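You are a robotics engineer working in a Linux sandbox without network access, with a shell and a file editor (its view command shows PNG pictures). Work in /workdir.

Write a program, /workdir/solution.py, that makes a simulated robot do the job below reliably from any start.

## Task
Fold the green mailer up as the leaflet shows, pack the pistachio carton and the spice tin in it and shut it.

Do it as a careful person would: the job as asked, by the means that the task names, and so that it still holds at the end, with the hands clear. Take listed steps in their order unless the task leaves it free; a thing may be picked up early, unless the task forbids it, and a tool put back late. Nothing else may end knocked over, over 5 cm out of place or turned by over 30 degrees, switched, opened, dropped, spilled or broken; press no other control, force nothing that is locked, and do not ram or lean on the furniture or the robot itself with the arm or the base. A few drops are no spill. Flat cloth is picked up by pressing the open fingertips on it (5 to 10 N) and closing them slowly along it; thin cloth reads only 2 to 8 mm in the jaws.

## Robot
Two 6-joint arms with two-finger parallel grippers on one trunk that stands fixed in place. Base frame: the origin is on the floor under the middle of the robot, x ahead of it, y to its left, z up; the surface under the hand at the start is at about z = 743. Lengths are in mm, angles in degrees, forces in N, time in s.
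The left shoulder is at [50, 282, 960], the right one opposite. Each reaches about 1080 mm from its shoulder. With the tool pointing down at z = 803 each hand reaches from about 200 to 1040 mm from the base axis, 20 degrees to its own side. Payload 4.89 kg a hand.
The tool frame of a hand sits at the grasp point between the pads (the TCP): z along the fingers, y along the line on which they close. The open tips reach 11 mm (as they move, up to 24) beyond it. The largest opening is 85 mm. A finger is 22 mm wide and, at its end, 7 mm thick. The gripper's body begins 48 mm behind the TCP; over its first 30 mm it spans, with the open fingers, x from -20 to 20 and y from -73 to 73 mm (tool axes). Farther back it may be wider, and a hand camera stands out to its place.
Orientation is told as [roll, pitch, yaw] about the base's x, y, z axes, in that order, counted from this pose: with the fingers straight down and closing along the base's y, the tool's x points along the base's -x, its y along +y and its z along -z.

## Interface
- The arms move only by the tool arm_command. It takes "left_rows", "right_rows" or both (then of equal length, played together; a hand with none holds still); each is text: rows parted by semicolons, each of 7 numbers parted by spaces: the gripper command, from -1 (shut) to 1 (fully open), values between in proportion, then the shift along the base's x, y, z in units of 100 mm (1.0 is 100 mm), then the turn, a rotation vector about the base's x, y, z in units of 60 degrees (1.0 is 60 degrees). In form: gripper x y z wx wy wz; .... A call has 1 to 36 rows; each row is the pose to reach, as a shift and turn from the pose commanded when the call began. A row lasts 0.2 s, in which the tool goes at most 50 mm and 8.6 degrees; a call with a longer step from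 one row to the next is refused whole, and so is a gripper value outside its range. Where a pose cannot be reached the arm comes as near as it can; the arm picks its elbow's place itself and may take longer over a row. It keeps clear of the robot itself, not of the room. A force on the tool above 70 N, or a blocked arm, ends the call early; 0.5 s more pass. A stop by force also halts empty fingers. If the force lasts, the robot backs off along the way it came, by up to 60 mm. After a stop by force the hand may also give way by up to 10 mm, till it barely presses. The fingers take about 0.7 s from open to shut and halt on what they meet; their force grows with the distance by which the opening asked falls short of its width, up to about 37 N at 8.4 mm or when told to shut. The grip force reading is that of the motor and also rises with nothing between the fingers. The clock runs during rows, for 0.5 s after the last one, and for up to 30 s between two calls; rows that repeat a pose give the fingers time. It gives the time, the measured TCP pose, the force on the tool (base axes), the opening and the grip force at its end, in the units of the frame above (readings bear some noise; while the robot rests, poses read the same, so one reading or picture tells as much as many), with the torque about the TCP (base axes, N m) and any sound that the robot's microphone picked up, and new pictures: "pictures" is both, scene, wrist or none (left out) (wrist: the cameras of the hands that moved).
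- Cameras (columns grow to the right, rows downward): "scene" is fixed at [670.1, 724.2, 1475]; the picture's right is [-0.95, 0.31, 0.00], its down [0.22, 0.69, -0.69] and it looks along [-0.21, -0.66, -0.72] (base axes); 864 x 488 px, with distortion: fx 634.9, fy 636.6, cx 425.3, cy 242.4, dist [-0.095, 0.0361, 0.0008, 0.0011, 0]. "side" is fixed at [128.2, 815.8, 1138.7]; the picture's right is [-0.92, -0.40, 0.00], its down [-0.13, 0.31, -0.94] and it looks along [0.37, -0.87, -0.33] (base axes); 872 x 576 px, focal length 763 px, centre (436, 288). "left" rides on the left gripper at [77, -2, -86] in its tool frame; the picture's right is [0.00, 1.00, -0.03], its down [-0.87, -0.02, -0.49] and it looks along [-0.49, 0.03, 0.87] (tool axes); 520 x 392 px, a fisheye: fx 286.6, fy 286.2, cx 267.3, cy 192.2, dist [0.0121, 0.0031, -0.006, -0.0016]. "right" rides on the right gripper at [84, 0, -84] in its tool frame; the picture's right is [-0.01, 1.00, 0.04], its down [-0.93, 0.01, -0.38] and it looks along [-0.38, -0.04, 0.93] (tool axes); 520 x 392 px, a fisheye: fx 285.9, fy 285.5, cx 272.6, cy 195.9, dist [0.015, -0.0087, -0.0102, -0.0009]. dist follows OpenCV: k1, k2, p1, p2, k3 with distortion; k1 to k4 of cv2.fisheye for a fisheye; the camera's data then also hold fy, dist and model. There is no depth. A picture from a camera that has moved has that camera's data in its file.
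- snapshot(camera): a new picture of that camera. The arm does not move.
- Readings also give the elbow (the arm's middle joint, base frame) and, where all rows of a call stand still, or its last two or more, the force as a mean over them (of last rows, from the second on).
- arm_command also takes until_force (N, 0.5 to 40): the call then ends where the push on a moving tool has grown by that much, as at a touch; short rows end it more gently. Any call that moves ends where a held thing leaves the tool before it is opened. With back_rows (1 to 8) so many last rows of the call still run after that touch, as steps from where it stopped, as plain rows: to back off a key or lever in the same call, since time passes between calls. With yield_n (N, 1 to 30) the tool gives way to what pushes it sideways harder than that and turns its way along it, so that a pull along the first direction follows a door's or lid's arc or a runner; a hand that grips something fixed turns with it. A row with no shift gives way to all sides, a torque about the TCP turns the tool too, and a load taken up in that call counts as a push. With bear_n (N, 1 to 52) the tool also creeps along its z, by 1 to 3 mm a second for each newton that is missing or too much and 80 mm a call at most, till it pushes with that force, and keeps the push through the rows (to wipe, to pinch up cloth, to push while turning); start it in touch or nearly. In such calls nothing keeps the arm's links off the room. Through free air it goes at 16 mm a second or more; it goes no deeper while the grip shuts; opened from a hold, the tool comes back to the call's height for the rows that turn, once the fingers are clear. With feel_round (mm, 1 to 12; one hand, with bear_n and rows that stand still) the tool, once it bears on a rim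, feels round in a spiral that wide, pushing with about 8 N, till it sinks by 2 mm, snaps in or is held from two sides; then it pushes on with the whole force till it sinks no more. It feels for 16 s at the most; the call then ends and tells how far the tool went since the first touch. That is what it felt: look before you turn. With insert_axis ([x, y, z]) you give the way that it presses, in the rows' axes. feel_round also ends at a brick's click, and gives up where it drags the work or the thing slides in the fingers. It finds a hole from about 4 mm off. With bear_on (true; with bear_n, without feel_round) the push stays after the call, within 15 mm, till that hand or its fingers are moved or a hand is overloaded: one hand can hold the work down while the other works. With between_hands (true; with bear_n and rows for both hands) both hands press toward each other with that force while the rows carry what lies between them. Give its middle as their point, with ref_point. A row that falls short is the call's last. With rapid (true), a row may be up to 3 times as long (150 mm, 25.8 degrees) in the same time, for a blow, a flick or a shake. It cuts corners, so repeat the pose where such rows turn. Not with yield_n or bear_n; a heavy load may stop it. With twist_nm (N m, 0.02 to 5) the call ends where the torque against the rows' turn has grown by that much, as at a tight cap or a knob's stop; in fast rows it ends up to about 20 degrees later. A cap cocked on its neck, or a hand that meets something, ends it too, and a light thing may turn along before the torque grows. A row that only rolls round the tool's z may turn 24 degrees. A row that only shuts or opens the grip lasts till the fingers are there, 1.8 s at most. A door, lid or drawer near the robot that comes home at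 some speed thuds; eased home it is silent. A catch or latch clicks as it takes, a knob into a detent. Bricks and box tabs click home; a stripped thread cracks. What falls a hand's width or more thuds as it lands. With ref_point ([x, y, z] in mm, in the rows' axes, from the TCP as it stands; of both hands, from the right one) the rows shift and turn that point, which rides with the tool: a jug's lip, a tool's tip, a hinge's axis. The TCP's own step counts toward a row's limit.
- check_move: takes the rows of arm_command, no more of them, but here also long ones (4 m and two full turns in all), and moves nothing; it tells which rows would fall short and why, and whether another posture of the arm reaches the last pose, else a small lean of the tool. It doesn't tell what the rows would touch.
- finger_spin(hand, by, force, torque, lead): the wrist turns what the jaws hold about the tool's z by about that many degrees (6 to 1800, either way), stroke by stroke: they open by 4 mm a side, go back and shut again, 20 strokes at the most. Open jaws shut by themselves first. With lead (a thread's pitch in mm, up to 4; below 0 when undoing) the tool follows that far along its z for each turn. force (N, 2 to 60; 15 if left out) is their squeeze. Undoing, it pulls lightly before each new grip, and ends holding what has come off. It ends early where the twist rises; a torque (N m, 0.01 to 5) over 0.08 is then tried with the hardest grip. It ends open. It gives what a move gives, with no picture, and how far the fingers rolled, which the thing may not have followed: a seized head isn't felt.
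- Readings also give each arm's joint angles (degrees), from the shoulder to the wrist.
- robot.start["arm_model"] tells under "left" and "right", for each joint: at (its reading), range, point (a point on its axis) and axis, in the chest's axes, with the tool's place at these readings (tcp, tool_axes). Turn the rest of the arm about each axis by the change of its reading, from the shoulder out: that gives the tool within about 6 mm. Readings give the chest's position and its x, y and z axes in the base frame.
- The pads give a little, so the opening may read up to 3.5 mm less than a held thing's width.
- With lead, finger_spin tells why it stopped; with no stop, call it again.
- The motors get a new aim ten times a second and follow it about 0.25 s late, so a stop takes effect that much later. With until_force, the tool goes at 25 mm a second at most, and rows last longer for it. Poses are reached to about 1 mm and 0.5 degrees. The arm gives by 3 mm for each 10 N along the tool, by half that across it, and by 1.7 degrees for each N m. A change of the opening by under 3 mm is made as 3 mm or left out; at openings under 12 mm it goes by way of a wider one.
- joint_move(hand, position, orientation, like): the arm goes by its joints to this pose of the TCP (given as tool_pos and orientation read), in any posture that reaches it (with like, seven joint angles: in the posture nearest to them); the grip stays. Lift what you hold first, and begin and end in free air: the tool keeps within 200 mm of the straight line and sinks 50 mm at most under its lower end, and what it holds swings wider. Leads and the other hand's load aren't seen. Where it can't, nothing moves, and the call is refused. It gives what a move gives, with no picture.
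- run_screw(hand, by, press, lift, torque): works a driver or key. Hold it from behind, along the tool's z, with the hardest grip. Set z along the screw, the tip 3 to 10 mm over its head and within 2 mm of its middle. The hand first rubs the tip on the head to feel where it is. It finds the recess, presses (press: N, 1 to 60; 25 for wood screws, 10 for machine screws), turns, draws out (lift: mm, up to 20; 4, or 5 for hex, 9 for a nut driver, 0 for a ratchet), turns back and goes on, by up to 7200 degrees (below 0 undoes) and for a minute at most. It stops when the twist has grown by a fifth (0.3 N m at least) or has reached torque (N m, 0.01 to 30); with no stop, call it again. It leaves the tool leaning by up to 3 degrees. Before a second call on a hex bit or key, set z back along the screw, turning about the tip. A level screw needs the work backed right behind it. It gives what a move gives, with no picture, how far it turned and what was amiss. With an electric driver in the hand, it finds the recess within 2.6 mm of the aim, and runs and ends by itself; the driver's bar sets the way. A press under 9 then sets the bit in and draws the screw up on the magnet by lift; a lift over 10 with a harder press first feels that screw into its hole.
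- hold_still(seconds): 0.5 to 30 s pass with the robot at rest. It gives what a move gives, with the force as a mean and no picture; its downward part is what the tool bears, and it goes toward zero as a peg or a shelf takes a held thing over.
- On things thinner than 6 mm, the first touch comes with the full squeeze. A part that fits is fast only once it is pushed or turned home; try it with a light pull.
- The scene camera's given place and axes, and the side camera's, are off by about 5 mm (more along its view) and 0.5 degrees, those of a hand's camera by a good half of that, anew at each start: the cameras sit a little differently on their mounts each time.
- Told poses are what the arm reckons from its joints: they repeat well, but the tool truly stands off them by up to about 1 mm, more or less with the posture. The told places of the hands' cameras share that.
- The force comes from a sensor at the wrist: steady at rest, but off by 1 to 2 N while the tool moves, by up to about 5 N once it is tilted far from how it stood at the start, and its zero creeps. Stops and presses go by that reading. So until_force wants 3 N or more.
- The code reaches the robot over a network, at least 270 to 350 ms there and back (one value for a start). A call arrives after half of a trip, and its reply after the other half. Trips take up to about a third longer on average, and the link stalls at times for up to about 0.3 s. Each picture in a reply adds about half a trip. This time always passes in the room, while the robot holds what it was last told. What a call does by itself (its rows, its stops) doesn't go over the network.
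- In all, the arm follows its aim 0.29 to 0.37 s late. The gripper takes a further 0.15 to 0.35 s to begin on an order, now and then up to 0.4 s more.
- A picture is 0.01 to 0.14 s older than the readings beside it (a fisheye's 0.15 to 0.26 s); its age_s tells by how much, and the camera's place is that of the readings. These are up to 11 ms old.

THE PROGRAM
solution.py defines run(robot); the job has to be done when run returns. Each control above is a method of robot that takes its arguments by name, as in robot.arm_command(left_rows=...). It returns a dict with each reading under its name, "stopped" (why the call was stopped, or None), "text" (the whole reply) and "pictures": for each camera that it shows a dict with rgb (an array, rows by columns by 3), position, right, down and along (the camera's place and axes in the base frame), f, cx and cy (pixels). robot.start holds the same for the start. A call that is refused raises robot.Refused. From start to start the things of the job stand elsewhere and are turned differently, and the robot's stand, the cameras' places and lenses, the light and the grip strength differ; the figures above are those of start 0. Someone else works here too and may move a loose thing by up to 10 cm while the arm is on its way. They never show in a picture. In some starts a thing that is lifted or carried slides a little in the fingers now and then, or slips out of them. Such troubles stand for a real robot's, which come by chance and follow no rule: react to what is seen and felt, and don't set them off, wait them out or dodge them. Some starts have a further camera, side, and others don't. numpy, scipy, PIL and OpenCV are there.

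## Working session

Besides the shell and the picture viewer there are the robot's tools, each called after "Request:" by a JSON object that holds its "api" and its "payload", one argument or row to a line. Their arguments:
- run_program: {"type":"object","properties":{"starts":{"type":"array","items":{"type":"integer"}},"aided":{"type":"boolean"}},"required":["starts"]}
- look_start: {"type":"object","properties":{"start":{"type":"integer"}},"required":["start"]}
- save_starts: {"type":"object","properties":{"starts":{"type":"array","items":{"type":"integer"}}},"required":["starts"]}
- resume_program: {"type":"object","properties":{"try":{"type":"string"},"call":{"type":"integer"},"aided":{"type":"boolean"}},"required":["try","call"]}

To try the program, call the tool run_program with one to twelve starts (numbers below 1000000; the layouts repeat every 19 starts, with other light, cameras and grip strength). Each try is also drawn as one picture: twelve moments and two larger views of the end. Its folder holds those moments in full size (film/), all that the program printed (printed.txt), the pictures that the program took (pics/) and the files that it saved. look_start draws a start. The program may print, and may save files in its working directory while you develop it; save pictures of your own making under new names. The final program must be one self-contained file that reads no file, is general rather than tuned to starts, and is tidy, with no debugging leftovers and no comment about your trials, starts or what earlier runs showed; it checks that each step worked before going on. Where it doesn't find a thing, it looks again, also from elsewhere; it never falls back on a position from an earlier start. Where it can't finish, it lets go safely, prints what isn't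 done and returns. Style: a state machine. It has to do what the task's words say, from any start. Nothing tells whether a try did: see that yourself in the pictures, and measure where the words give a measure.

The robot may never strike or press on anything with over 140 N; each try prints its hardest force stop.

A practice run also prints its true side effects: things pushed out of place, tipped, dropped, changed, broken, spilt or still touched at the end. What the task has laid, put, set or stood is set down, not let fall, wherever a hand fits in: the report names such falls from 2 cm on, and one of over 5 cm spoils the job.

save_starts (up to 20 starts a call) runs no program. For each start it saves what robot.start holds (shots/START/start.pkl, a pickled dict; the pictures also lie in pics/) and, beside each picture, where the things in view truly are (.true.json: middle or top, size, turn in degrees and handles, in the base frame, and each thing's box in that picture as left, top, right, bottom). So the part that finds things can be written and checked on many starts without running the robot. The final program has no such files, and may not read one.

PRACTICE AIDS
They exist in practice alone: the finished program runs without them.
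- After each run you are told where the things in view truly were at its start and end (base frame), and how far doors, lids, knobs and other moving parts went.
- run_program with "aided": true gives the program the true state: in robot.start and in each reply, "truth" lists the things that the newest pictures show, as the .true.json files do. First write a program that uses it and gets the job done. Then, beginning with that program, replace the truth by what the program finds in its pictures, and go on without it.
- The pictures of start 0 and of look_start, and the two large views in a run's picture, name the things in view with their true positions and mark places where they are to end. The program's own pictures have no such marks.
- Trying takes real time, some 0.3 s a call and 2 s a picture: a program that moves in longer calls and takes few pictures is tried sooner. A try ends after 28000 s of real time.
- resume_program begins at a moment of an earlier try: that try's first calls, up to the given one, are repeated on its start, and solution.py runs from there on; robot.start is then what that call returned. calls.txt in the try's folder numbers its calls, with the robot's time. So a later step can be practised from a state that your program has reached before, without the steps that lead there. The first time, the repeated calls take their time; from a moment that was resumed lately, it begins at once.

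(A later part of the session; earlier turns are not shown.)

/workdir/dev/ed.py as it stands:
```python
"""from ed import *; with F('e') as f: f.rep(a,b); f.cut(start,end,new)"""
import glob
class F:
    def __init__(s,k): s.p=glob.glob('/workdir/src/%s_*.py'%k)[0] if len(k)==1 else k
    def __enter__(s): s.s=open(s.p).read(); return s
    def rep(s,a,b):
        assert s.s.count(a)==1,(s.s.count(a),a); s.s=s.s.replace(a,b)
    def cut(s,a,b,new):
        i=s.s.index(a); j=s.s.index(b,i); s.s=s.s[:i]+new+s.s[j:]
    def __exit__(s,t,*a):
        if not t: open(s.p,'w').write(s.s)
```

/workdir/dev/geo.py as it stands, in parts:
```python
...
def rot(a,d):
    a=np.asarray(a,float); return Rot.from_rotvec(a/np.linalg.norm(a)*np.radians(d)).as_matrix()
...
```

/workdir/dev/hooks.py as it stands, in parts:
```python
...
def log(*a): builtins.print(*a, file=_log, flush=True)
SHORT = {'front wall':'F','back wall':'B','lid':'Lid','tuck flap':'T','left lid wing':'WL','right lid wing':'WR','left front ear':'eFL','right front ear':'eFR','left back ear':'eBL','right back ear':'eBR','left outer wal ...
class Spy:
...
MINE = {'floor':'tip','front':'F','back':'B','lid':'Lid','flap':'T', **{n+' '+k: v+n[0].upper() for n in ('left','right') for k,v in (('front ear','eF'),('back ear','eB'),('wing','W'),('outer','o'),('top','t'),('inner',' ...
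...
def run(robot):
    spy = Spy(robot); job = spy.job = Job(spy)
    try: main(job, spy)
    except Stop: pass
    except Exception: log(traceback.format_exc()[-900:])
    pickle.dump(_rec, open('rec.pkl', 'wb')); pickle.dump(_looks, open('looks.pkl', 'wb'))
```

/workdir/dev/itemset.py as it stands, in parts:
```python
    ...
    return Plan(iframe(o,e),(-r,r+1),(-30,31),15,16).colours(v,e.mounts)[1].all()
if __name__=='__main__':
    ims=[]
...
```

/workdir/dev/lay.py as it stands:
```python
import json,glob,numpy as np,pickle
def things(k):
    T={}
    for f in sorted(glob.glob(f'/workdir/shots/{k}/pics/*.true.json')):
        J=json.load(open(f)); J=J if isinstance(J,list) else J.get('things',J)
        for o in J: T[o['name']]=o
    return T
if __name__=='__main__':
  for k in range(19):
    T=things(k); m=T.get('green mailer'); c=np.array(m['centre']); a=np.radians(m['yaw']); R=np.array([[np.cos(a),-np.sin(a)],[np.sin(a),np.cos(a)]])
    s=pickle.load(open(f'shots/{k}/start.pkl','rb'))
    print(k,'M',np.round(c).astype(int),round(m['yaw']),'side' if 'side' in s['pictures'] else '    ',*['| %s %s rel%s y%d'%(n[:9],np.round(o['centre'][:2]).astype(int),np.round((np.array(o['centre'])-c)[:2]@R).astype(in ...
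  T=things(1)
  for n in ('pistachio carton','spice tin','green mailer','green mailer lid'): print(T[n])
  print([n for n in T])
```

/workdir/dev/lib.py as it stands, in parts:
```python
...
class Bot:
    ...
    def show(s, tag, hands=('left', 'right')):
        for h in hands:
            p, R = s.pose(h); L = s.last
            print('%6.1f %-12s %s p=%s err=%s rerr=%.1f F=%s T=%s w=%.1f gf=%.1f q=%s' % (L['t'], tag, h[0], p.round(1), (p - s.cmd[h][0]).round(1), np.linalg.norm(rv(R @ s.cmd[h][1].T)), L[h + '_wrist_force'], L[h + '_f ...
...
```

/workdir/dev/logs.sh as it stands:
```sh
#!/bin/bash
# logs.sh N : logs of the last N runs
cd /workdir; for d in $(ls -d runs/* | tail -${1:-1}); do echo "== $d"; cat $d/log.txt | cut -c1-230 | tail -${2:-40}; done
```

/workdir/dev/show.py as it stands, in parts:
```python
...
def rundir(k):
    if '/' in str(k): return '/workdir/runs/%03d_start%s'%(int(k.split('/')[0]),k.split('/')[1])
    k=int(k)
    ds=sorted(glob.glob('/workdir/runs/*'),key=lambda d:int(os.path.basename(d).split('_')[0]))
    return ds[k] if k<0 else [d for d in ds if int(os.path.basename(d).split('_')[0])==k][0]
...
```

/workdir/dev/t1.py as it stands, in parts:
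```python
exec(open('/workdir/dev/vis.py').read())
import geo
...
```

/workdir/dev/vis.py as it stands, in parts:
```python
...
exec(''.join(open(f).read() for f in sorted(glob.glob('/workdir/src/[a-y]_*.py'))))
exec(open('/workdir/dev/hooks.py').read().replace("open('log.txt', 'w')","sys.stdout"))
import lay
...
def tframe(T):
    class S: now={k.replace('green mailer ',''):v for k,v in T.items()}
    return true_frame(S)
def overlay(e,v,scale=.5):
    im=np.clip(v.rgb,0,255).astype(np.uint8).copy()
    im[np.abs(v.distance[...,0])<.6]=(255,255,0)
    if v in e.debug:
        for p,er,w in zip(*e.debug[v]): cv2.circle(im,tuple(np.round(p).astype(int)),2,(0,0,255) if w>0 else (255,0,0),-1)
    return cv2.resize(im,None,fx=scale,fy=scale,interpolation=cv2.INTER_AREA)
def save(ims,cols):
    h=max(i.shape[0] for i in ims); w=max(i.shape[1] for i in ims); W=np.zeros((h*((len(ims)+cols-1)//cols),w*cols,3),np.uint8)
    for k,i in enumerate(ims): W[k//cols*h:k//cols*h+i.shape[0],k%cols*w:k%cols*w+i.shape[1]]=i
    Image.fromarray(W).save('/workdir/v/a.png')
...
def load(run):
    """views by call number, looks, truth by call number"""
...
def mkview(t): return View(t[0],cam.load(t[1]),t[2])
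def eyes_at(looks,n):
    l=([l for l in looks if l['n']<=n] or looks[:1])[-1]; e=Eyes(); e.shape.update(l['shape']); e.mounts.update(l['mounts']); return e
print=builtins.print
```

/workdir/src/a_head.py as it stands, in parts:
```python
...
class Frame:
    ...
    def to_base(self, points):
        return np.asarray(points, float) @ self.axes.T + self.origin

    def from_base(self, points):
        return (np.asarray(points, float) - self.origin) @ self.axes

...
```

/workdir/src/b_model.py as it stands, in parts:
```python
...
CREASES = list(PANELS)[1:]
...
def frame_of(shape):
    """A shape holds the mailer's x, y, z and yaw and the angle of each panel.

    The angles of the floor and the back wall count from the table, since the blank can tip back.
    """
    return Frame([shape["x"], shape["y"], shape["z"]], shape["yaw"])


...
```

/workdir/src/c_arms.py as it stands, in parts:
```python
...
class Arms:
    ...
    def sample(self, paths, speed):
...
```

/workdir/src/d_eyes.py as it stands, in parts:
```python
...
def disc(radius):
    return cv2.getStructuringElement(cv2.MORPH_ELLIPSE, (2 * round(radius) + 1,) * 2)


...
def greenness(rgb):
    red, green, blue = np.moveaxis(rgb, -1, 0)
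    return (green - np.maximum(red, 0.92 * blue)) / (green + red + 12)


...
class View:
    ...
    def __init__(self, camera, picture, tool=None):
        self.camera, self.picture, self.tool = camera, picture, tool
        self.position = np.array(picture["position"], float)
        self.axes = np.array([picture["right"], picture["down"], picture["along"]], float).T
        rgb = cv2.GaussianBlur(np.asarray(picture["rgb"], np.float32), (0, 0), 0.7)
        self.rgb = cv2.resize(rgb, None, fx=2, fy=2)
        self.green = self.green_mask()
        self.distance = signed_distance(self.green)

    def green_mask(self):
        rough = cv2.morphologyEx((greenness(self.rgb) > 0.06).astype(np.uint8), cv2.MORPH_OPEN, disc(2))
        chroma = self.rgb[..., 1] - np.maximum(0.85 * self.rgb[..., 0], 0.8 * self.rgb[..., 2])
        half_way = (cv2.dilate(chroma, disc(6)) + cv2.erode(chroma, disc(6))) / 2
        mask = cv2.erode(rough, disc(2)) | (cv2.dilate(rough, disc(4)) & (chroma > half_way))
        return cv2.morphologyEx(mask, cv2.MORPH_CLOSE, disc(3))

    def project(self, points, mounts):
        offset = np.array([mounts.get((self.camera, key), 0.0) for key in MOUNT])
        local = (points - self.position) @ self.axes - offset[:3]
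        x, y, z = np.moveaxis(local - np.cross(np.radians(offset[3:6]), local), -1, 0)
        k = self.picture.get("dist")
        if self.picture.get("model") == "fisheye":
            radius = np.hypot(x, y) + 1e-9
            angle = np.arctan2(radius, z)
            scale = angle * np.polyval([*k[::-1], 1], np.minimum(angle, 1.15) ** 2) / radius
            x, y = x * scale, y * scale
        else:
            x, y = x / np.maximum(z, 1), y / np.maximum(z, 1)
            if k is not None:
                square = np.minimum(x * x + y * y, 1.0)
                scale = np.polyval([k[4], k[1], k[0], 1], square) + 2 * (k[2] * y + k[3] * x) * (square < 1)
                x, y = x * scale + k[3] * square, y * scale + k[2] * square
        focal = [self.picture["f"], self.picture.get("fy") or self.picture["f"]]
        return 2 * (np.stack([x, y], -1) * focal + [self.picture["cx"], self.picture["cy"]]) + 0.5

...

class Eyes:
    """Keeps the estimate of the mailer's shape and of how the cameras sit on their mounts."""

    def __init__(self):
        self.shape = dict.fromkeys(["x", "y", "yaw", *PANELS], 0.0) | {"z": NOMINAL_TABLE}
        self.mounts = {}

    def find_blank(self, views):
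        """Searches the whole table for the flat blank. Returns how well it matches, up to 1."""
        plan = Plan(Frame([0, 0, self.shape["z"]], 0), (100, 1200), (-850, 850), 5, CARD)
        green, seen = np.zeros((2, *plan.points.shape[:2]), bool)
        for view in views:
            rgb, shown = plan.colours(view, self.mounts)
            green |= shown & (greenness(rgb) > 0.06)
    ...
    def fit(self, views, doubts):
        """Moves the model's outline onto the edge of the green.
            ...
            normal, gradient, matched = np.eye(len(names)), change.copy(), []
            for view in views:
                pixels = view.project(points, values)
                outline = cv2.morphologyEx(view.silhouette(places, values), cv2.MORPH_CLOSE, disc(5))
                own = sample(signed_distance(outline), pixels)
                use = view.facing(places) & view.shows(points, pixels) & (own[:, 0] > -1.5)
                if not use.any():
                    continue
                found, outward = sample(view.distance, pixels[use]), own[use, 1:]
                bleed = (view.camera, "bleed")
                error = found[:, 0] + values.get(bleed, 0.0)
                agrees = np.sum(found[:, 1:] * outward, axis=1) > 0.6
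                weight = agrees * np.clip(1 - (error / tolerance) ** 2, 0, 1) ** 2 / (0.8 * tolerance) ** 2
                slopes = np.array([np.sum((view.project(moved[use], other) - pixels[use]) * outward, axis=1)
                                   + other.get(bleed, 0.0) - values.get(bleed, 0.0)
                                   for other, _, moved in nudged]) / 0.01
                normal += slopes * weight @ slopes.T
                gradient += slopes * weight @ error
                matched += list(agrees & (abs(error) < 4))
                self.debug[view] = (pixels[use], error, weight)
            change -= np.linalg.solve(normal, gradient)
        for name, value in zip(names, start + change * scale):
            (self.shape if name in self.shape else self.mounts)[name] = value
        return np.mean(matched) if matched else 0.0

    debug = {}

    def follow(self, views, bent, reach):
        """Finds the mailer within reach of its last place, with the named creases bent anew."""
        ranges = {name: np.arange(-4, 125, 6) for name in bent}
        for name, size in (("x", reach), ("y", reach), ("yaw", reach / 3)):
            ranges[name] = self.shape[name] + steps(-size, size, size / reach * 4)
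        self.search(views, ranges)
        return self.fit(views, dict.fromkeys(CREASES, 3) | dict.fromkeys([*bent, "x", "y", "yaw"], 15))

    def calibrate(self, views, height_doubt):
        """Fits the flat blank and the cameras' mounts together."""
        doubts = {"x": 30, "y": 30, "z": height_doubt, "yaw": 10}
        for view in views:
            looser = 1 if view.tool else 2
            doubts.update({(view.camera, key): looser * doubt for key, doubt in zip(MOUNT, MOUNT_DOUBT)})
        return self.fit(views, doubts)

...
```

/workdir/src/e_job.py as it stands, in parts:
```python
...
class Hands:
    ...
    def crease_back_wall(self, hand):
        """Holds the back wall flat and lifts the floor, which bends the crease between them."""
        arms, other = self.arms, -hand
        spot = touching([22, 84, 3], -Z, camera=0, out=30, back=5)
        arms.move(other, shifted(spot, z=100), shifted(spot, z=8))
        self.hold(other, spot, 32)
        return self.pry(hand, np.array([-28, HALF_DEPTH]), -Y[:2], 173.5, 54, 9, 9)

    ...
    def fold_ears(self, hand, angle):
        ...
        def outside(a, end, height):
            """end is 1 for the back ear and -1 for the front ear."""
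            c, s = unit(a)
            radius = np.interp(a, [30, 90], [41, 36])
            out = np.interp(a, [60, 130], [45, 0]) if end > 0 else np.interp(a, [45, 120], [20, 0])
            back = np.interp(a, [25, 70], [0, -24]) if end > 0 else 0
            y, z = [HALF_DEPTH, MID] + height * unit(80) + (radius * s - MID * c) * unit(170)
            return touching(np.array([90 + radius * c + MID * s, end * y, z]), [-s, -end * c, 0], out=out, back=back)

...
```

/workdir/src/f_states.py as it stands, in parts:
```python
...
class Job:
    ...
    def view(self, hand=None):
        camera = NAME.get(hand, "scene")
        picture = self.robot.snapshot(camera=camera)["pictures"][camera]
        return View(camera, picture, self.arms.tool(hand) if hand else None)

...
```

```bash
cd /workdir; dev/logs.sh 6 99 | grep -E '==|!!|can:|Error|pista|spice' | cut -c1-150
```

```text
== runs/047_start11
  pista 0.78 at [-217. -117.] err [ 0. -1.] -2
@225 !! raise right side: the outer wall did not rise
@280 !! tuck left side: the mailer is not seen as expected
@290 !! letting go: the mailer is not seen as expected
== runs/047_start12
  spice 0.91 at [303.  35.] err [-4.  1.] -0
@231 !! raise right side: the outer wall did not rise
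  spice 0.93 at [302. -95.] err [-3. -0.] -0
  spice 0.95 at [12. 18.] err [-1. -1.] -0
  spice 0.94 at [53. 23.] err [-1. -1.] -0
  pista 0.79 at [-357.  -38.] err [-2.  1.] -1
  pista 0.78 at [-18.   9.] err [4. 0.] 0
@409 !! crease flap: the mailer is not seen as expected
@419 !! letting go: the mailer is not seen as expected
== runs/047_start14
  pista 0.85 at [-201.  253.] err [ 0. -0.] 0
  spice 0.95 at [ 181. -172.] err [ 1. -3.] 0
@254 !! raise right side: the outer wall did not rise
@352 !! tuck right side: the tabs did not click home
  spice 0.95 at [ 280. -171.] err [-1.  2.] -0
@415 !! pack tin: stopped in row 4 (right hand): the held thing left the tool; the commanded pose is now the measured one
  spice 0.50
  spice 0.90 at [ 272. -141.] err [-2. -0.] -0
  spice 0.95 at [12. 17.] err [1. 1.] -0
  spice 0.95 at [52. 21.] err [0. 0.] -0
  pista 0.55 at [-353.  -48.] err [24. -5.] -2
  pista 0.74 at [-355.  -71.] err [ 1. -1.] 0
  pista 0.74 at [-17.   4.] err [2. 1.] -0
@558 !! The mailer is folded, packed and shut.
== runs/047_start3
  pista 0.83 at [-220.  150.] err [ 1. -4.] 0
  spice 0.89 at [ 364. -140.] err [1. 1.] -0
  spice 0.92 at [12. 19.] err [1. 1.] -0
  spice 0.85 at [51. 19.] err [-4.  3.] -0
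  pista 0.81 at [-339. -120.] err [ 4. -0.] 0
  pista 0.32
@378 !! pack carton: the pistachio carton is not seen in the box
  pista 0.30
@403 !! pack carton: the pistachio carton is not in sight
  pista 0.30
== runs/047_start7
  spice 0.88 at [176. -94.] err [ 0. -2.] -0
@198 !! raise left side: the outer wall did not rise
== runs/047_start8
  spice 0.81 at [ 136. -157.] err [3. 0.] -0
  spice 0.93 at [285.  97.] err [-1.  0.] 0
  spice 0.94 at [12. 17.] err [-1.  1.] -0
  spice 0.92 at [51. 18.] err [-1.  0.] -0
  pista 0.78 at [-344.  -56.] err [ 0. -3.] -2
@349 !! pack carton: a finger came down on something
  pista 0.45
  pista 0.75 at [-359.    4.] err [-0. -2.] -1
  pista 0.37
@392 !! pack carton: the pistachio carton is not seen in the box
  pista 0.39
@417 !! pack carton: the pistachio carton is not in sight
  pista 0.38
@442 !! pack carton: the pistachio carton is not in sight
```

```bash
cd /workdir && cp -r src src_047; ls -d runs/04[67]*; for s in 7 3; do echo == $s; cat runs/047_start$s/printed.txt | tail -5 | cut -c1-300; tail -3 runs/047_start$s/calls.txt | cut -c1-150; tail -4 runs/047_start$s/log.txt | cut -c1-200; ls -la --time-style=full-iso runs/047_start$s | awk '{print $5,$7,$9}' | tr '\n' ';'; done; free -m; dmesg 2>/dev/null | tail -3; cat /sys/fs/cgroup/memory.events 2>/dev/null
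```

```text
runs/047_start11
runs/047_start12
runs/047_start14
runs/047_start3
runs/047_start7
runs/047_start8
== 7
228 499.1 s arm_command
229 502.0 s arm_command
230 506.1 s arm_command
@198 raise left side m0.89 err -0.6 -0.0 -0.4 y-0.3 B=68? eFL=77(72!) eBL=89(71!) oL=-1 iL=29(25!) eFR=84(74!) eBR=67(72!)
@198 !! raise left side: the outer wall did not rise
@204 raise left side m0.90 err -0.6 0.2 -0.4 y-0.3 B=69? eFL=77(72!) eBL=89(71!) oL=-1 iL=29(25!) eFR=84(74!) eBR=67(72!)
@215 raise left side m0.84 err -0.7 0.2 -0.4 y-0.3 B=64? eFL=77(72!) eBL=88(71!) oL=39 iL=18(26!) eFR=84(74!) eBR=67(72!)
  ;4096 08:16:03.478607043 .;4096 08:03:31.898575343 ..;5249 00:00:00.000000000 calls.txt;4096 08:16:03.454607042 film;1670887 00:00:00.000000000 film.png;923 08:14:50.266603955 log.txt;4096 08:14:49.608751151 pics;0 08:03:03.250574135 printed.txt;70631 08:03:02.942265734 solution.py;== 3
424 909.5 s hold_still
425 909.8 s snapshot
426 910.3 s snapshot
@403 !! pack carton: the pistachio carton is not in sight
@409 pack carton m0.97 err 0.0 -0.4 0.3 y0.0 iL=90(87!) iR=90(87!)
  pista 0.30
@416 pack carton m0.95 err -0.2 -0.7 0.3 y0.0 iL=90(87!) iR=90(87!)
  ;4096 08:23:41.986626383 .;4096 08:03:31.898575343 ..;9795 00:00:00.000000000 calls.txt;4096 08:23:41.942626381 film;1508604 00:00:00.000000000 film.png;1598 08:22:54.954624399 log.txt;4096 08:23:13.217260159 pics;0 08:03:03.024509983 printed.txt;70631 08:03:02.730056282 solution.py;               total        used        free      shared  buff/cache   available
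Mem:            3983         332        3677          13         193        3650
Swap:              0           0           0
```

```bash
cd /workdir && python3 - <<'E'
import sys; sys.path.insert(0,'dev')
from ed import *
with F('d') as f:
    f.rep("self.debug[view] = ","view.debug = "); f.rep("    debug = {}\n\n","")
with F('dev/vis.py') as f: f.rep("if v in e.debug","if hasattr(v,'debug')"); f.rep("e.debug[v]","v.debug")
with F('dev/hooks.py') as f: f.rep("    pickle.dump(_rec,","    import resource; log('rss', resource.getrusage(0).ru_maxrss // 1024, 'cpu', round(resource.getrusage(0).ru_utime))\n    pickle.dump(_rec,")
E
grep -h ' m0' runs/047_start11/log.txt | tail -6 | cut -c1-170; grep -h ' m0' runs/047_start12/log.txt | tail -10| cut -c1-170; cat dev/relook.py dev/ov.py; cat dev/prylog.py
```

```text
@231 raise right side m0.79 err -1.1 0.1 -1.1 y-0.3 B=63? eBL=126(71!) iL=25(29!) oR=1 iR=20
@242 raise right side m0.78 err -0.1 0.8 -1.1 y-0.1 B=62? eBL=126(71!) iL=26(29!) oR=39 iR=27(24!)
@276 tuck left side m0.61 err -0.8 -1.2 -1.1 y0.4 B=86? eFR=75(79!) oR=33 iR=28(24!)
@280 tuck left side m0.58 err -0.8 -0.9 -1.1 y0.5 B=86? eFR=75(79!) oR=31
@286 tuck left side m0.60 err -0.9 -1.5 -1.1 y0.4 B=86? eFR=75(79!) oR=33 iR=27(24!)
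@290 tuck left side m0.63 err -0.9 -1.1 -1.1 y0.5 B=86? eFR=75(79!) oR=32 iR=27(24!)
@249 raise right side m0.81 err -0.6 -0.5 -0.7 y-0.1 B=65? eFL=78(74!) eBL=96(72!) eFR=88(73!) eBR=80(72!) WR=-3(0!) oR=36 iR=26
@284 tuck left side m0.84 err 0.7 -0.5 -0.7 y-0.9 B=83? Lid=3(-1!) T=-2(1!) eFR=88(73!) oR=21?
@314 tuck right side m0.74 err 0.1 -1.8 -0.7 y-0.7 Lid=6(-1!) WL=-4(0!) oR=98(90!) iR=90(87!)
@350 pack tin m0.76 err 0.3 -2.7 -0.7 y-0.5 Lid=6(-1!) WL=-4(0!) oL=86(90!) oR=98(90!) iR=90(87!)
@360 push tin aside m0.75 err 0.3 -2.0 -0.7 y-0.5 Lid=6(-1!) WL=-4(0!) oL=86(90!) oR=99(90!) iR=90(87!)
@391 pack carton m0.75 err 0.0 -2.0 -0.7 y-0.3 Lid=5(-1!) WL=-5(0!) oR=100(90!) iR=90(87!)
@405 crease flap m0.62 err 0.2 -1.9 -0.7 y0.8 Lid=7(2!) T=50(31!) WL=-4(0!) oL=86(90!) oR=101(90!) iR=90(87!)
@409 crease flap m0.60 err 0.6 -2.4 -0.7 y0.1 Lid=9(2!) T=38(31!) WL=-6(0!) oR=99(90!) iR=90(87!)
@415 crease flap m0.58 err -0.2 -2.5 -0.7 y0.3 Lid=8(2!) T=44(31!) WL=-6(0!) oR=101(90!) iR=90(87!)
@419 crease flap m0.60 err 0.7 -2.8 -0.7 y0.2 Lid=9(2!) T=32 WL=-7(0!) oR=99(90!) iR=90(87!)
"""relook.py RUN.. : redo every look offline"""
import sys; sys.path.insert(0,'/workdir/dev')
from vis import *
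for run in sys.argv[1:]:
  V,looks,TT=load(run); rec=pickle.load(open(show.rundir(run)+'/rec.pkl','rb')); out=[]
  for a,l in zip(looks,looks[1:]):
    n=l['n']; e=eyes_at([a],n); ex=dict(l['expected']); e.shape.update(ex)
    if e.shape['left top']>70:
        e.shape['front']=87; ex={k:v for k,v in ex.items() if k in('back','left outer','right outer','lid','flap') or 'wing' in k or v<80}
    m=e.follow([mkview(V[k]) for k in (n,n-1)],ex,16); t=tframe(rec[n-2]['truth']|rec[n-1]['truth'])
    out.append('%d m%.2f %.1f,%.1f,%.1f'%(n,m,*t.from_base(frame_of(e.shape).origin)[:2],e.shape['yaw']-t.yaw))
  print(run,' | '.join(out))
"""ov.py RUN n,n : overlays of the estimate at those looks"""
import sys; sys.path.insert(0,'/workdir/dev')
from vis import *
V,looks,TT=load(sys.argv[1]); ims=[]
for n in map(int,sys.argv[2].split(',')):
    e=eyes_at(looks,n); vs=[mkview(V[k]) for k in (n,n-1)]
    print(n,round(e.fit(vs,{'x':.01}),2))
    for v in vs:
        im=overlay(e,v,1); c=v.project(frame_of(e.shape).to_base([0,20,60]),e.mounts).astype(int)
        x,y=np.clip(c-[290,250],0,[1040-580,784-500]); ims.append(im[y:y+500,x:x+580])
save(ims,2)
import sys,pickle,glob; sys.path.insert(0,'/workdir/dev'); import geo,show,numpy as np
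from scipy.spatial.transform import Rotation
for k in sys.argv[1:]:
    d=show.rundir(k); rec=pickle.load(open(d+'/rec.pkl','rb')); A={}; print(d); line=''
    for r in rec:
        T=r['truth']; rep=r['rep']; o,yaw=r['frame']; R=geo.rot(geo.Z,yaw)
        for n,kk in show.SHORT.items():
            if n in T: A[kk]=T[n]['now']
        if not r['tag'].startswith('pry') or not r['hands']:
            if line: print(line); line=''
            continue
        h=r['hands'][0]; n='left' if h<0 else 'right'; s='L' if h<0 else 'R'
        Q=Rotation.from_euler('xyz',rep[n+'_orientation'],degrees=True).as_matrix()@np.diag([-1.,1,-1]); p=R.T@(np.array(rep[n+'_tool_pos'])+Q[:,2]*geo.ext(rep[n+'_grip_width'])-o); F=R.T@rep[n+'_wrist_force']
        S=lambda a:np.sin(np.radians(a)); C=lambda a:np.cos(np.radians(a))
        if 'side' in r['tag']:
            a=np.cumsum([A.get(q+s,0) for q in 'oti']); z=1.5+61.1*S(a[0])+6.8*S(a[1])+60*S(a[2])-1.5*C(a[2]); a=a[2]; f=F[0]*h
        elif 'front' in r['tag']: a=A.get('F',0); z=1.5+60.5*S(a)-1.5*C(a); f=-F[1]
        else:
            t=T.get('green mailer',{}).get('tilt',np.nan); a=t+A.get('F',0); z=1.5+113*S(t)+60.5*S(a)-1.5*C(a); f=-F[1]
        if not line: line='%d %s %s:'%(r['n'],s,r['tag'][4:16])
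        line+=' [%.0f° %.1f F%.0f,%.0f]'%(a,p[2]-z,f,F[2])
```

```bash
cd /workdir && cat > dev/ov.py <<'E'
"""ov.py RUN@n .. : overlays of the estimate at those looks"""
import sys; sys.path.insert(0,'/workdir/dev')
from vis import *
ims=[]
for a in sys.argv[1:]:
    r,n=a.split('@'); n=int(n); V,looks,TT=load(r)
    e=eyes_at(looks,n); vs=[mkview(V[k]) for k in (n,n-1)]
    print(n,round(e.fit(vs,{'x':.01}),2))
    for v in vs:
        im=overlay(e,v,1); c=v.project(frame_of(e.shape).to_base([0,20,80]),e.mounts).astype(int)
        x,y=np.clip(c-[290,250],0,[1040-580,784-500]); ims.append(im[y:y+500,x:x+580])
save(ims,2)
E
python3 dev/ov.py 47/11@276 47/12@405
```

```text
276 0.61
405 0.62
```

View /workdir/v/a.png

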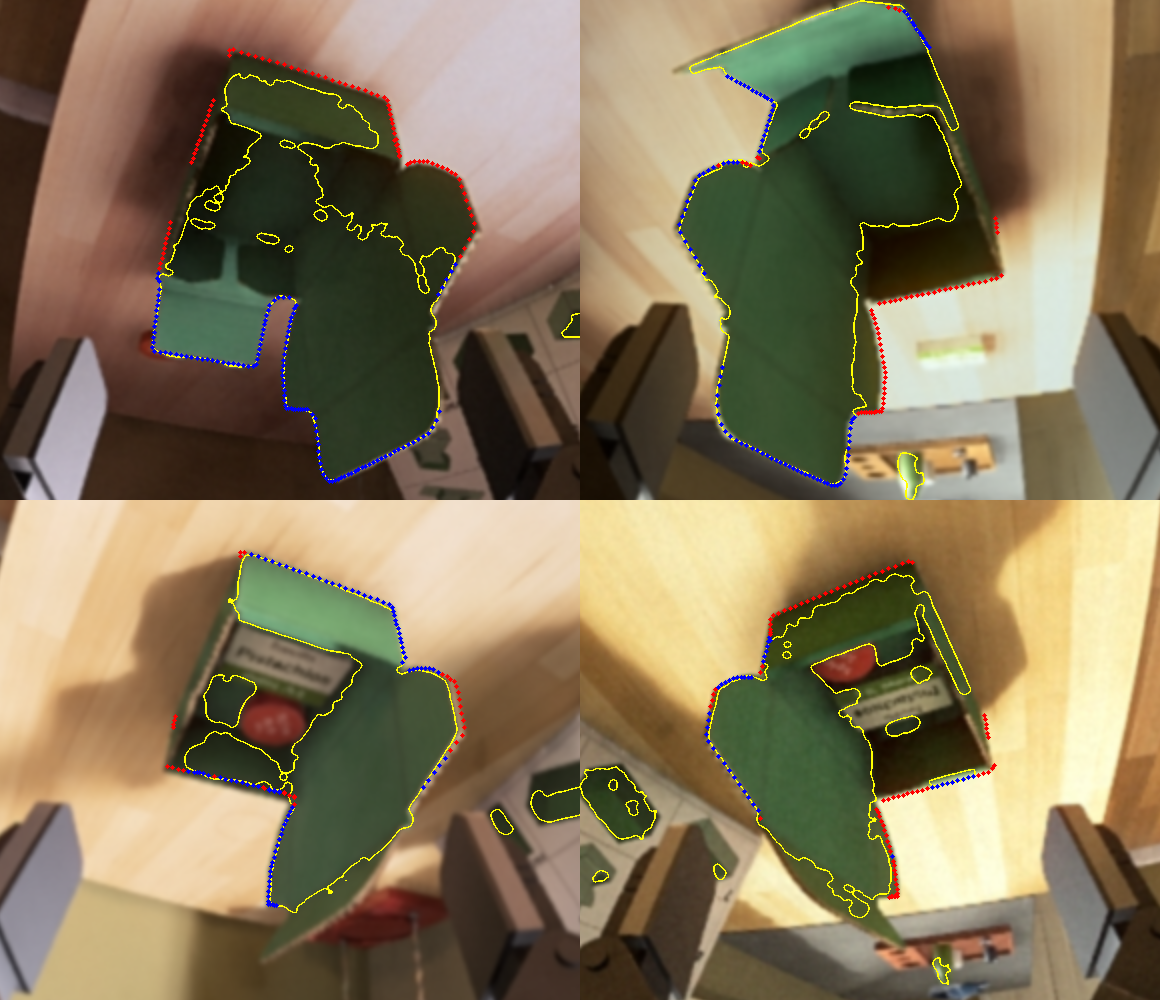

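```bash
cd /workdir && cat > dev/relook.py <<'E'
"""relook.py RUN.. : redo calibration and every look offline, in sequence"""
import sys,os; sys.path.insert(0,'/workdir/dev')
from vis import *
import geo
exec(os.environ.get('PATCH',''))
def angles(T):
    A={k:T[n]['now'] for n,k in SHORT.items() if n in T}; Ry=geo.rot(geo.Z,T['green mailer']['yaw'])
    for k,full,src,sg in (('F','front wall','front ear',-1),('B','back wall','back ear',1),('Lid','lid','lid wing',1)):
        v=[Ry.T@np.array(T[sd+src]['axis'])*q*sg for sd,q in (('left ',1),('right ',-1)) if sd+src in T]
        if v and full not in T and (k!='Lid' or 'B' in A): v=np.mean(v,0); A[k]=(np.degrees(np.arctan2(v[2],v[1]*sg))+90)%360-90-(A.get('B',0) if k=='Lid' else 0)
    return A
def replay(run):
    V,looks,TT=load(run); rec=pickle.load(open(show.rundir(run)+'/rec.pkl','rb')); n=looks[0]['n']
    e=eyes_at(looks,n); e.mounts.clear(); vs=[mkview(V[k]) for k in V if k<=n][-9:]; m=e.calibrate(vs,.05); yield n,e,m,vs,rec[n-2]['truth']|rec[n-1]['truth']
    for l in looks[1:]:
        n=l['n']; ex=dict(l['expected']); e.shape.update(ex)
        for s in('left','right'):
            if l['shape'][s+' top']>70 and s+' top' not in e.fixed:
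                e.fix(dict.fromkeys([s+' '+k for k in('outer','top','inner','front ear','back ear')],90)|dict(front=87)|(dict(back=88) if s=='right' else {}))
        vs=[mkview(V[k]) for k in (n,n-1)]; m=e.follow(vs,ex,16); yield n,e,m,vs,rec[n-2]['truth']|rec[n-1]['truth']
if __name__=='__main__':
  E={}
  for run in sys.argv[1:]:
    out=[]
    for n,e,m,vs,T in replay(run):
        t=tframe(T); er=np.r_[t.from_base(frame_of(e.shape).origin)[:2],e.shape['yaw']-t.yaw]; A=angles(T); s=e.shape
        st='shut' if s['lid']>60 else 'box' if s['right top']>70 else 'half' if s['left top']>70 else 'raised' if s['left outer']>15 else 'walls' if s['back']>40 else 'flat'; E.setdefault(st,[]).append([*er,m])
        bad=' '.join('%s=%.0f(%.0f)'%(k,s[q],A[k]) for q,k in MINE.items() if k in A and k[0] not in 'eit' and abs(A[k]-s[q])>5)
        if m<.75 or abs(er[:2]).max()>1.2 or abs(er[2])>.7 or bad: out.append('%d m%.2f %.1f,%.1f,%.1f %s'%(n,m,*er,bad))
    if not os.environ.get('Q'): print(run,[round(e.mounts[c,'bleed'],1).item() for c in('left','right')],' | '.join(out))
  for st,v in E.items(): v=np.array(v); print('%-6s'%st,len(v),'mean',v.mean(0).round(2),'rms',np.sqrt((v[:,:3]**2).mean(0)).round(2),'max',abs(v[:,:3]).max(0).round(1),'min m %.2f'%v[:,3].min())
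E
python3 - <<'E'
import sys; sys.path.insert(0,'dev')
from ed import *
with F('d') as f:
    f.rep('''        self.mounts = {}
''','''        self.mounts = {}
        self.fixed = set()

    def fix(self, angles):
        """Notes the angles of creases that are locked from now on."""
        self.shape.update(angles)
        self.fixed.update(angles)
''')
    f.rep('''        return self.fit(views, dict.fromkeys(CREASES, 3) | dict''','''        loose = [name for name in CREASES if name not in self.fixed]
        return self.fit(views, dict.fromkeys(loose, 3) | dict''')
E
R="47/8 47/11 47/12 47/14 45/2 43/0 43/5 43/9"; (Q=1 python3 dev/relook.py $R > /tmp/old.txt 2>&1 &) ; sleep 3
python3 - <<'E'
import sys; sys.path.insert(0,'dev')
from ed import *
with F('d') as f:
    f.cut("        self.green = self.green_mask()","    def project",'''        self.green = (greenness(self.rgb) > 0.04).astype(np.uint8)
        # In light and in shade this is low on the green card, and higher all around it.
        self.warmth = self.rgb[..., 0] - 0.6 * self.rgb[..., 1]

    def overshoot(self, pixels, outward, tolerance):
        """How far each pixel lies beyond the card's edge, and whether there is an edge near it."""
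        offsets = np.arange(-tolerance - 6, tolerance + 6.1, 0.25)
        profile = sample(self.warmth, pixels[:, None] + offsets[:, None] * outward[:, None])
        rise = 4 * np.gradient(cv2.GaussianBlur(profile, (41, 1), 6), axis=1)
        peaks = (rise > np.roll(rise, 1, axis=1)) & (rise >= np.roll(rise, -1, axis=1))
        score = rise * peaks * np.clip(1 - (offsets / (tolerance + 2)) ** 2, 0, 1)
        return -offsets[score.argmax(axis=1)], score.max(axis=1) > 0.8

''')
    f.cut("                found, outward =","                weight =",'''                outward = own[use, 1:] / np.linalg.norm(own[use, 1:] + 1e-6, axis=1, keepdims=True)
                error, agrees = view.overshoot(pixels[use], outward, tolerance)
                bleed = (view.camera, "bleed")
                error += values.get(bleed, 0.0)
''')
with F('dev/vis.py') as f: f.rep("    im[np.abs(v.distance[...,0])<.6]=(255,255,0)\n","")
E
time python3 dev/relook.py $R | cut -c1-600; sleep 15; cat /tmp/old.txt
```

```text
47/8 [0.0, 0.1] 59 m0.09 20.4,49.4,39.8  | 94 m0.14 46.4,45.9,33.1 F=4(28) B=29(17) | 121 m0.16 37.1,58.9,27.8 F=-3(72) Lid=31(1) oR=-6(0) | 133 m0.10 4.0,90.8,39.1 F=-3(71) Lid=30(0) oR=-6(-0) | 185 m0.14 -1.7,96.2,38.1 F=3(72) B=80(67) Lid=30(1) oR=-6(0) | 207 m0.15 19.2,78.4,39.9 F=2(67) B=75(62) Lid=31(1) oL=19(36) oR=-6(0) | 230 m0.17 18.1,80.5,42.0 F=-0(67) B=73(61) Lid=32(1) oL=20(36) oR=73(36) | 265 m0.18 -0.1,61.7,50.9 Lid=31(-1) oR=121(26) | 297 m0.20 -12.2,48.7,46.4 Lid=30(-1) | 320 m0.19 -8.6,49.2,46.1 Lid=29(-1) | 330 m0.19 -7.0,48.5,46.0 Lid=28(-1) | 355 m0.22 -2.6,49.5,48.2 Lid=
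47/11 [0.4, 0.2] 61 m0.18 -16.2,62.6,-20.7  | 96 m0.30 -16.5,39.7,-13.4 F=-8(28) B=-8(17) | 122 m0.66 -0.5,2.2,-0.8 Lid=9(1)
47/12 [-0.1, 0.4] 73 m0.97 -0.1,-0.4,-0.1 F=19(28) | 138 m0.16 -1.9,-40.6,-6.0  | 249 m0.83 -0.6,-0.9,-0.2 oR=47(38) | 391 m0.98 -0.2,-1.4,-0.6  | 405 m0.99 0.1,-1.6,-0.4 T=38(31) | 409 m0.99 0.1,-1.7,-0.2  | 415 m0.98 -0.0,-1.6,-0.3 T=38(31) | 419 m1.00 0.0,-1.5,-0.1 
47/14 [-0.1, 0.8] 84 m0.19 108.0,48.1,47.8  | 95 m0.19 83.8,38.2,40.9  | 127 m0.14 67.6,30.6,33.8 F=-4(29) Lid=-9(0) | 152 m0.12 48.9,40.1,28.2 F=-6(73) B=60(67) Lid=27(1) T=-4(2) | 162 m0.06 47.4,-81.2,26.1 F=-6(72) Lid=27(0) | 214 m0.16 24.3,-61.6,21.3 F=122(73) B=21(67) Lid=28(1) | 236 m0.20 16.6,-44.7,15.5 F=122(69) B=44(63) Lid=27(1) WL=8(0) oL=109(36) | 254 m0.25 9.8,-26.4,8.9 F=123(69) B=44(63) Lid=26(1) WL=7(0) oL=109(36) WR=7(0) oR=-8(0) | 260 m0.37 4.0,-10.5,3.9 F=123(69) B=48(63) Lid=23(1) WL=7(0) oL=109(36) WR=8(0) | 271 m0.36 4.8,-12.4,3.8 F=123(67) B=46(61) Lid=21(1) WL=6(0) oL=1
45/2 [0.3, 0.2] 36 m0.11 10.9,47.0,37.6  | 73 m0.12 23.1,45.1,34.4 F=-3(27) B=5(17) Lid=60(0) | 100 m0.16 13.5,56.1,27.0 F=-2(73) B=56(67) Lid=66(1) | 126 m0.17 -5.9,55.5,22.3 F=-2(73) B=56(67) Lid=67(1) | 136 m0.08 -10.3,-58.5,19.2 F=-2(72) B=55(60) Lid=66(0) | 188 m0.15 -1.6,-46.3,14.7 F=108(73) B=1(67) Lid=66(1) | 209 m0.20 -3.4,-27.5,8.4 F=108(69) B=13(63) Lid=66(1) oL=72(38) | 231 m0.35 3.3,-14.8,2.5 F=108(67) B=13(62) Lid=65(1) oL=71(38) oR=52(38) | 265 m0.44 2.9,0.7,0.3 B=37(86) Lid=64(-1) | 295 m0.26 -3.3,8.2,-4.2 Lid=64(-1) | 330 m0.23 4.4,15.1,1.8 Lid=64(-1)
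43/0 [-0.2, 0.2] 36 m0.10 13.5,38.0,32.1  | 42 m0.14 42.5,29.6,28.8  | 52 m0.15 47.2,21.4,26.1 B=5(-0) | 90 m0.17 34.5,16.1,21.1 F=-4(28) Lid=-6(0) | 116 m0.16 15.5,5.2,16.0 F=81(72) B=76(68) T=-4(2) | 165 m0.14 -36.1,44.0,-3.2 F=-5(56) B=81(63) T=-5(1) | 169 m0.34 -11.0,13.4,-4.5 F=46(56) T=-4(1) | 175 m0.89 0.4,1.4,0.3  | 225 m0.91 0.3,0.8,0.4 F=83(72) | 247 m0.84 -0.3,2.0,0.1 F=81(68) oL=49(36)
43/5 [-0.2, 0.3] 57 m0.36 1.1,5.9,5.1 
43/9 [0.1, 0.2] 110 m0.96 -0.1,-0.3,0.3 F=20(27) | 185 m0.15 -55.1,40.0,-10.5 F=10(56) B=81(65) | 189 m0.20 -33.2,23.1,-9.5 F=32(56) | 195 m0.47 -6.3,5.8,-2.0 F=45(56) B=70(65) Lid=6(-1) | 244 m0.18 -64.8,39.5,-10.3 F=-4(56) B=77(66) Lid=7(-1) | 248 m0.20 -47.6,26.1,-7.0 F=32(56) B=72(66) Lid=7(-1)
flat   34 mean [13.75 12.02  9.86  0.65] rms [30.91 26.48 19.75] max [108.   62.6  47.8] min m 0.09
walls  25 mean [-4.2  14.73  4.89  0.52] rms [27.09 38.67 15.38] max [64.8 96.2 39.1] min m 0.06
raised 17 mean [4.04 4.02 6.62 0.68] rms [ 8.09 30.28 14.77] max [19.2 80.5 42. ] min m 0.15
half   11 mean [0.79 6.04 4.83 0.88] rms [ 1.04 18.64 15.35] max [ 1.9 61.7 50.9] min m 0.18
box    25 mean [-0.44 19.72 18.9   0.64] rms [ 3.71 31.4  30.02] max [12.2 50.6 48.6] min m 0.19
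shut   11 mean [ 2.08  2.89 11.45  0.27] rms [ 9.16 37.04 16.76] max [23.1 58.5 34.4] min m 0.08
flat   34 mean [14.67 11.02  9.21  0.66] rms [31.61 27.91 19.06] max [107.9  82.3  47.7] min m 0.06
walls  29 mean [-3.76  9.06  4.95  0.43] rms [25.87 38.29 13.39] max [ 64.7 100.7  35.7] min m 0.02
raised 19 mean [ 5.74 -3.24  5.35  0.53] rms [12.15 27.3  10.42] max [36.2 70.5 26.8] min m 0.09
half   12 mean [0.99 0.43 1.12 0.65] rms [2.88 5.27 3.13] max [ 9.5 17.6 10.7] min m 0.24
box    27 mean [-1.25 13.42 11.46  0.48] rms [ 4.19 23.74 19.31] max [10.8 52.  45.9] min m 0.07
shut   2 mean [19.65 15.32 15.55  0.38] rms [26.09 23.46 21.85] max [36.8 33.1 30.9] min m 0.06
real	1m22.496s
user	1m20.164s
sys	0m1.414s
```

```bash
cd /workdir && python3 - <<'E'
import sys; sys.path.insert(0,'dev')
from ed import *
with F('dev/relook.py') as f:
    f.rep("        n=l['n']; ex","        if any(r['tag'].startswith('slide') for r in rec[n:l['n']]): e.shape.update(x=l['work'][0][0],y=l['work'][0][1],yaw=l['work'][1])\n        if run[:2]=='43' and l['n']>140 and run!='43/5': break\n        n=l['n']; ex")
s=open('src_047/d_eyes.py').read().replace("self.debug[view] = ","view.debug = ").replace("class Eyes:","class Old:")
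open('/tmp/oldeyes.py','w').write(s+"\nEyes.fit=Old.fit\n")
E
R="47/8 47/11 47/12 47/14 45/2 43/0 43/5 43/9"; (PATCH="exec(open('/tmp/oldeyes.py').read())" Q=1 python3 dev/relook.py $R > /tmp/old.txt 2>&1 &) ; python3 dev/relook.py $R | cut -c1-400; sleep 12; echo OLD; cat /tmp/old.txt
```

```text
47/8 [0.0, 0.1] 94 m0.94 -0.5,0.3,-0.1 F=21(28)
47/11 [0.4, 0.2] 96 m0.93 -0.1,-2.1,0.2 F=22(28) B=-0(17)
47/12 [-0.1, 0.4] 73 m0.97 -0.1,-0.5,-0.1 F=19(28) | 391 m0.98 -0.2,-1.3,-0.6  | 405 m0.99 0.1,-1.6,-0.4 T=38(31) | 409 m0.99 0.1,-1.7,-0.2  | 415 m0.98 -0.0,-1.6,-0.3 T=38(31) | 419 m0.99 0.0,-1.6,-0.1 
47/14 [-0.1, 0.8] 236 m0.95 -0.6,1.3,0.2  | 254 m0.94 -0.5,1.2,0.1  | 260 m0.95 -0.9,1.3,-0.0  | 306 m0.99 0.7,1.4,0.3  | 352 m0.93 0.8,0.6,0.2 F=92(87) | 358 m0.96 0.7,0.4,0.2 F=92(87) | 558 m0.99 -0.3,-1.2,0.2 Lid=123(91) WL=98(89) WR=97(89)
45/2 [0.3, 0.2] 73 m0.95 0.4,-0.2,-0.2 F=16(27)
43/0 [-0.2, 0.2] 90 m0.97 0.0,-0.1,-0.1 F=21(28)
43/5 [-0.2, 0.3] 
43/9 [0.1, 0.2] 110 m0.96 -0.1,-0.3,0.3 F=20(27)
flat   34 mean [-0.05 -0.1   0.07  0.98] rms [0.3  0.56 0.22] max [0.9 2.1 0.5] min m 0.93
walls  21 mean [-0.06  0.32  0.    0.98] rms [0.34 0.59 0.18] max [0.7 1.2 0.3] min m 0.91
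raised 18 mean [-0.32  0.39 -0.03  0.95] rms [0.53 0.71 0.18] max [1.1 1.3 0.4] min m 0.93
half   12 mean [0.46 0.06 0.1  0.98] rms [0.51 0.62 0.28] max [0.8 1.4 0.7] min m 0.93
box    27 mean [ 0.16 -0.49 -0.29  0.97] rms [0.38 0.8  0.33] max [0.9 1.7 0.6] min m 0.93
shut   1 mean [-0.35 -1.22  0.16  0.99] rms [0.35 1.22 0.16] max [0.3 1.2 0.2] min m 0.99
OLD
Traceback (most recent call last):
  File "/workdir/dev/relook.py", line 27, in <module>
    for n,e,m,vs,T in replay(run):
                      ~~~~~~^^^^^
  File "/workdir/dev/relook.py", line 14, in replay
    e=eyes_at(looks,n); e.mounts.clear(); vs=[mkview(V[k]) for k in V if k<=n][-9:]; m=e.calibrate(vs,.05); yield n,e,m,vs,rec[n-2]['truth']|rec[n-1]['truth']
                                                                                       ~~~~~~~~~~~^^^^^^^^
  File "<string>", line 583, in calibrate
  File "<string>", line 234, in fit
AttributeError: 'View' object has no attribute 'distance'
```

```bash
cd /workdir && cat > /tmp/t.py <<'E'
import sys; sys.path.insert(0,'/workdir/dev')
from relook import *
for n,e,m,vs,T in replay('47/11'):
    if n==96:
        print({k:round(float(v)) for k,v in e.shape.items() if abs(v)>2},angles(T)); ims=[]
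        for v in vs: im=overlay(e,v,1); im[cv2.morphologyEx(v.green,cv2.MORPH_GRADIENT,disc(1))>0]=(255,255,0); ims.append(cv2.resize(im,None,fx=.5,fy=.5,interpolation=cv2.INTER_AREA))
        save(ims,2); break
E
python3 /tmp/t.py; python3 dev/prylog.py 47/11 47/12 47/14 47/8 | grep -E 'runs|side' | cut -c1-260
```

```text
{'x': 581, 'yaw': -99, 'floor': 18, 'front': 22, 'z': 733} {'F': 28.5, 'B': 17.0, 'eFL': 0.0, 'eFR': 0.0, 'eBL': 0.0, 'eBR': 0.2, 'oL': 0.4, 'tL': 0.1, 'iL': -0.0, 'oR': 0.5, 'tR': 0.1, 'iR': -0.0}
/workdir/runs/047_start11
188 L crease_side: [0° 8.2 F0,-0] [0° -0.0 F1,5] [0° 0.1 F5,2] [0° 0.1 F6,2] [0° 0.1 F9,2] [2° 0.1 F9,0] [4° -0.2 F11,0] [13° -0.3 F11,1] [21° -0.5 F11,2] [32° -0.8 F11,4] [71° -1.3 F3,4] [30° 5.2 F-0,0]
211 R crease_side: [0° 8.9 F-1,0] [0° 0.7 F1,8] [0° 0.8 F4,2] [0° 0.8 F10,0] [2° 0.6 F7,-0] [5° 0.6 F9,0] [14° 0.5 F10,1] [22° 0.0 F10,2] [32° -0.3 F8,3] [22° 36.0 F-0,-0] [22° 14.6 F-1,0]
/workdir/runs/047_start12
194 L crease_side: [0° 9.1 F-0,0] [0° 0.0 F3,5] [-0° 0.0 F4,1] [-0° 0.0 F6,1] [-0° 0.1 F9,1] [1° 0.1 F9,-0] [5° -0.1 F9,0] [13° -0.3 F11,1] [21° -0.4 F11,2] [32° -0.6 F11,4] [71° -1.0 F3,4] [28° 6.7 F-1,0]
218 R crease_side: [0° 8.0 F0,0] [0° 0.2 F0,6] [0° 0.2 F9,1] [2° 0.6 F10,-0] [8° 0.2 F12,1] [13° -0.2 F12,1] [22° -0.3 F13,2] [33° -0.5 F10,3] [72° -0.9 F3,1] [29° 7.0 F-0,0]
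/workdir/runs/047_start14
218 L crease_side: [0° 8.5 F0,1] [0° -0.1 F3,8] [0° -0.3 F6,4] [0° -0.3 F7,4] [1° -0.1 F9,0] [5° -0.2 F8,1] [12° -0.5 F10,1] [21° -0.6 F10,3] [31° -0.7 F9,4] [71° -1.3 F3,4] [29° 6.6 F-0,1]
241 R crease_side: [0° 8.7 F-0,0] [0° -0.0 F0,6] [0° 0.2 F7,2] [2° 0.3 F10,-0] [6° 0.2 F10,0] [13° -0.1 F12,2] [22° -0.2 F12,3] [33° -0.4 F10,4] [73° -0.9 F2,2] [28° 7.3 F-1,0]
/workdir/runs/047_start8
189 L crease_side: [0° 7.9 F1,0] [0° 0.2 F2,5] [0° 0.2 F5,2] [0° 0.3 F9,3] [2° -0.1 F8,0] [4° 0.1 F9,-0] [10° 0.2 F10,0] [20° -0.4 F11,1] [31° -0.6 F11,3] [71° -1.0 F5,3] [28° 7.1 F1,-0]
212 R crease_side: [0° 8.9 F1,-0] [0° -0.2 F1,2] [0° -0.0 F5,1] [0° 0.1 F9,0] [2° -0.1 F8,-1] [6° 0.1 F11,-1] [13° -0.2 F9,0] [22° -0.5 F11,1] [32° -0.6 F9,2] [71° -1.0 F4,2] [28° 7.2 F-1,-1]
```

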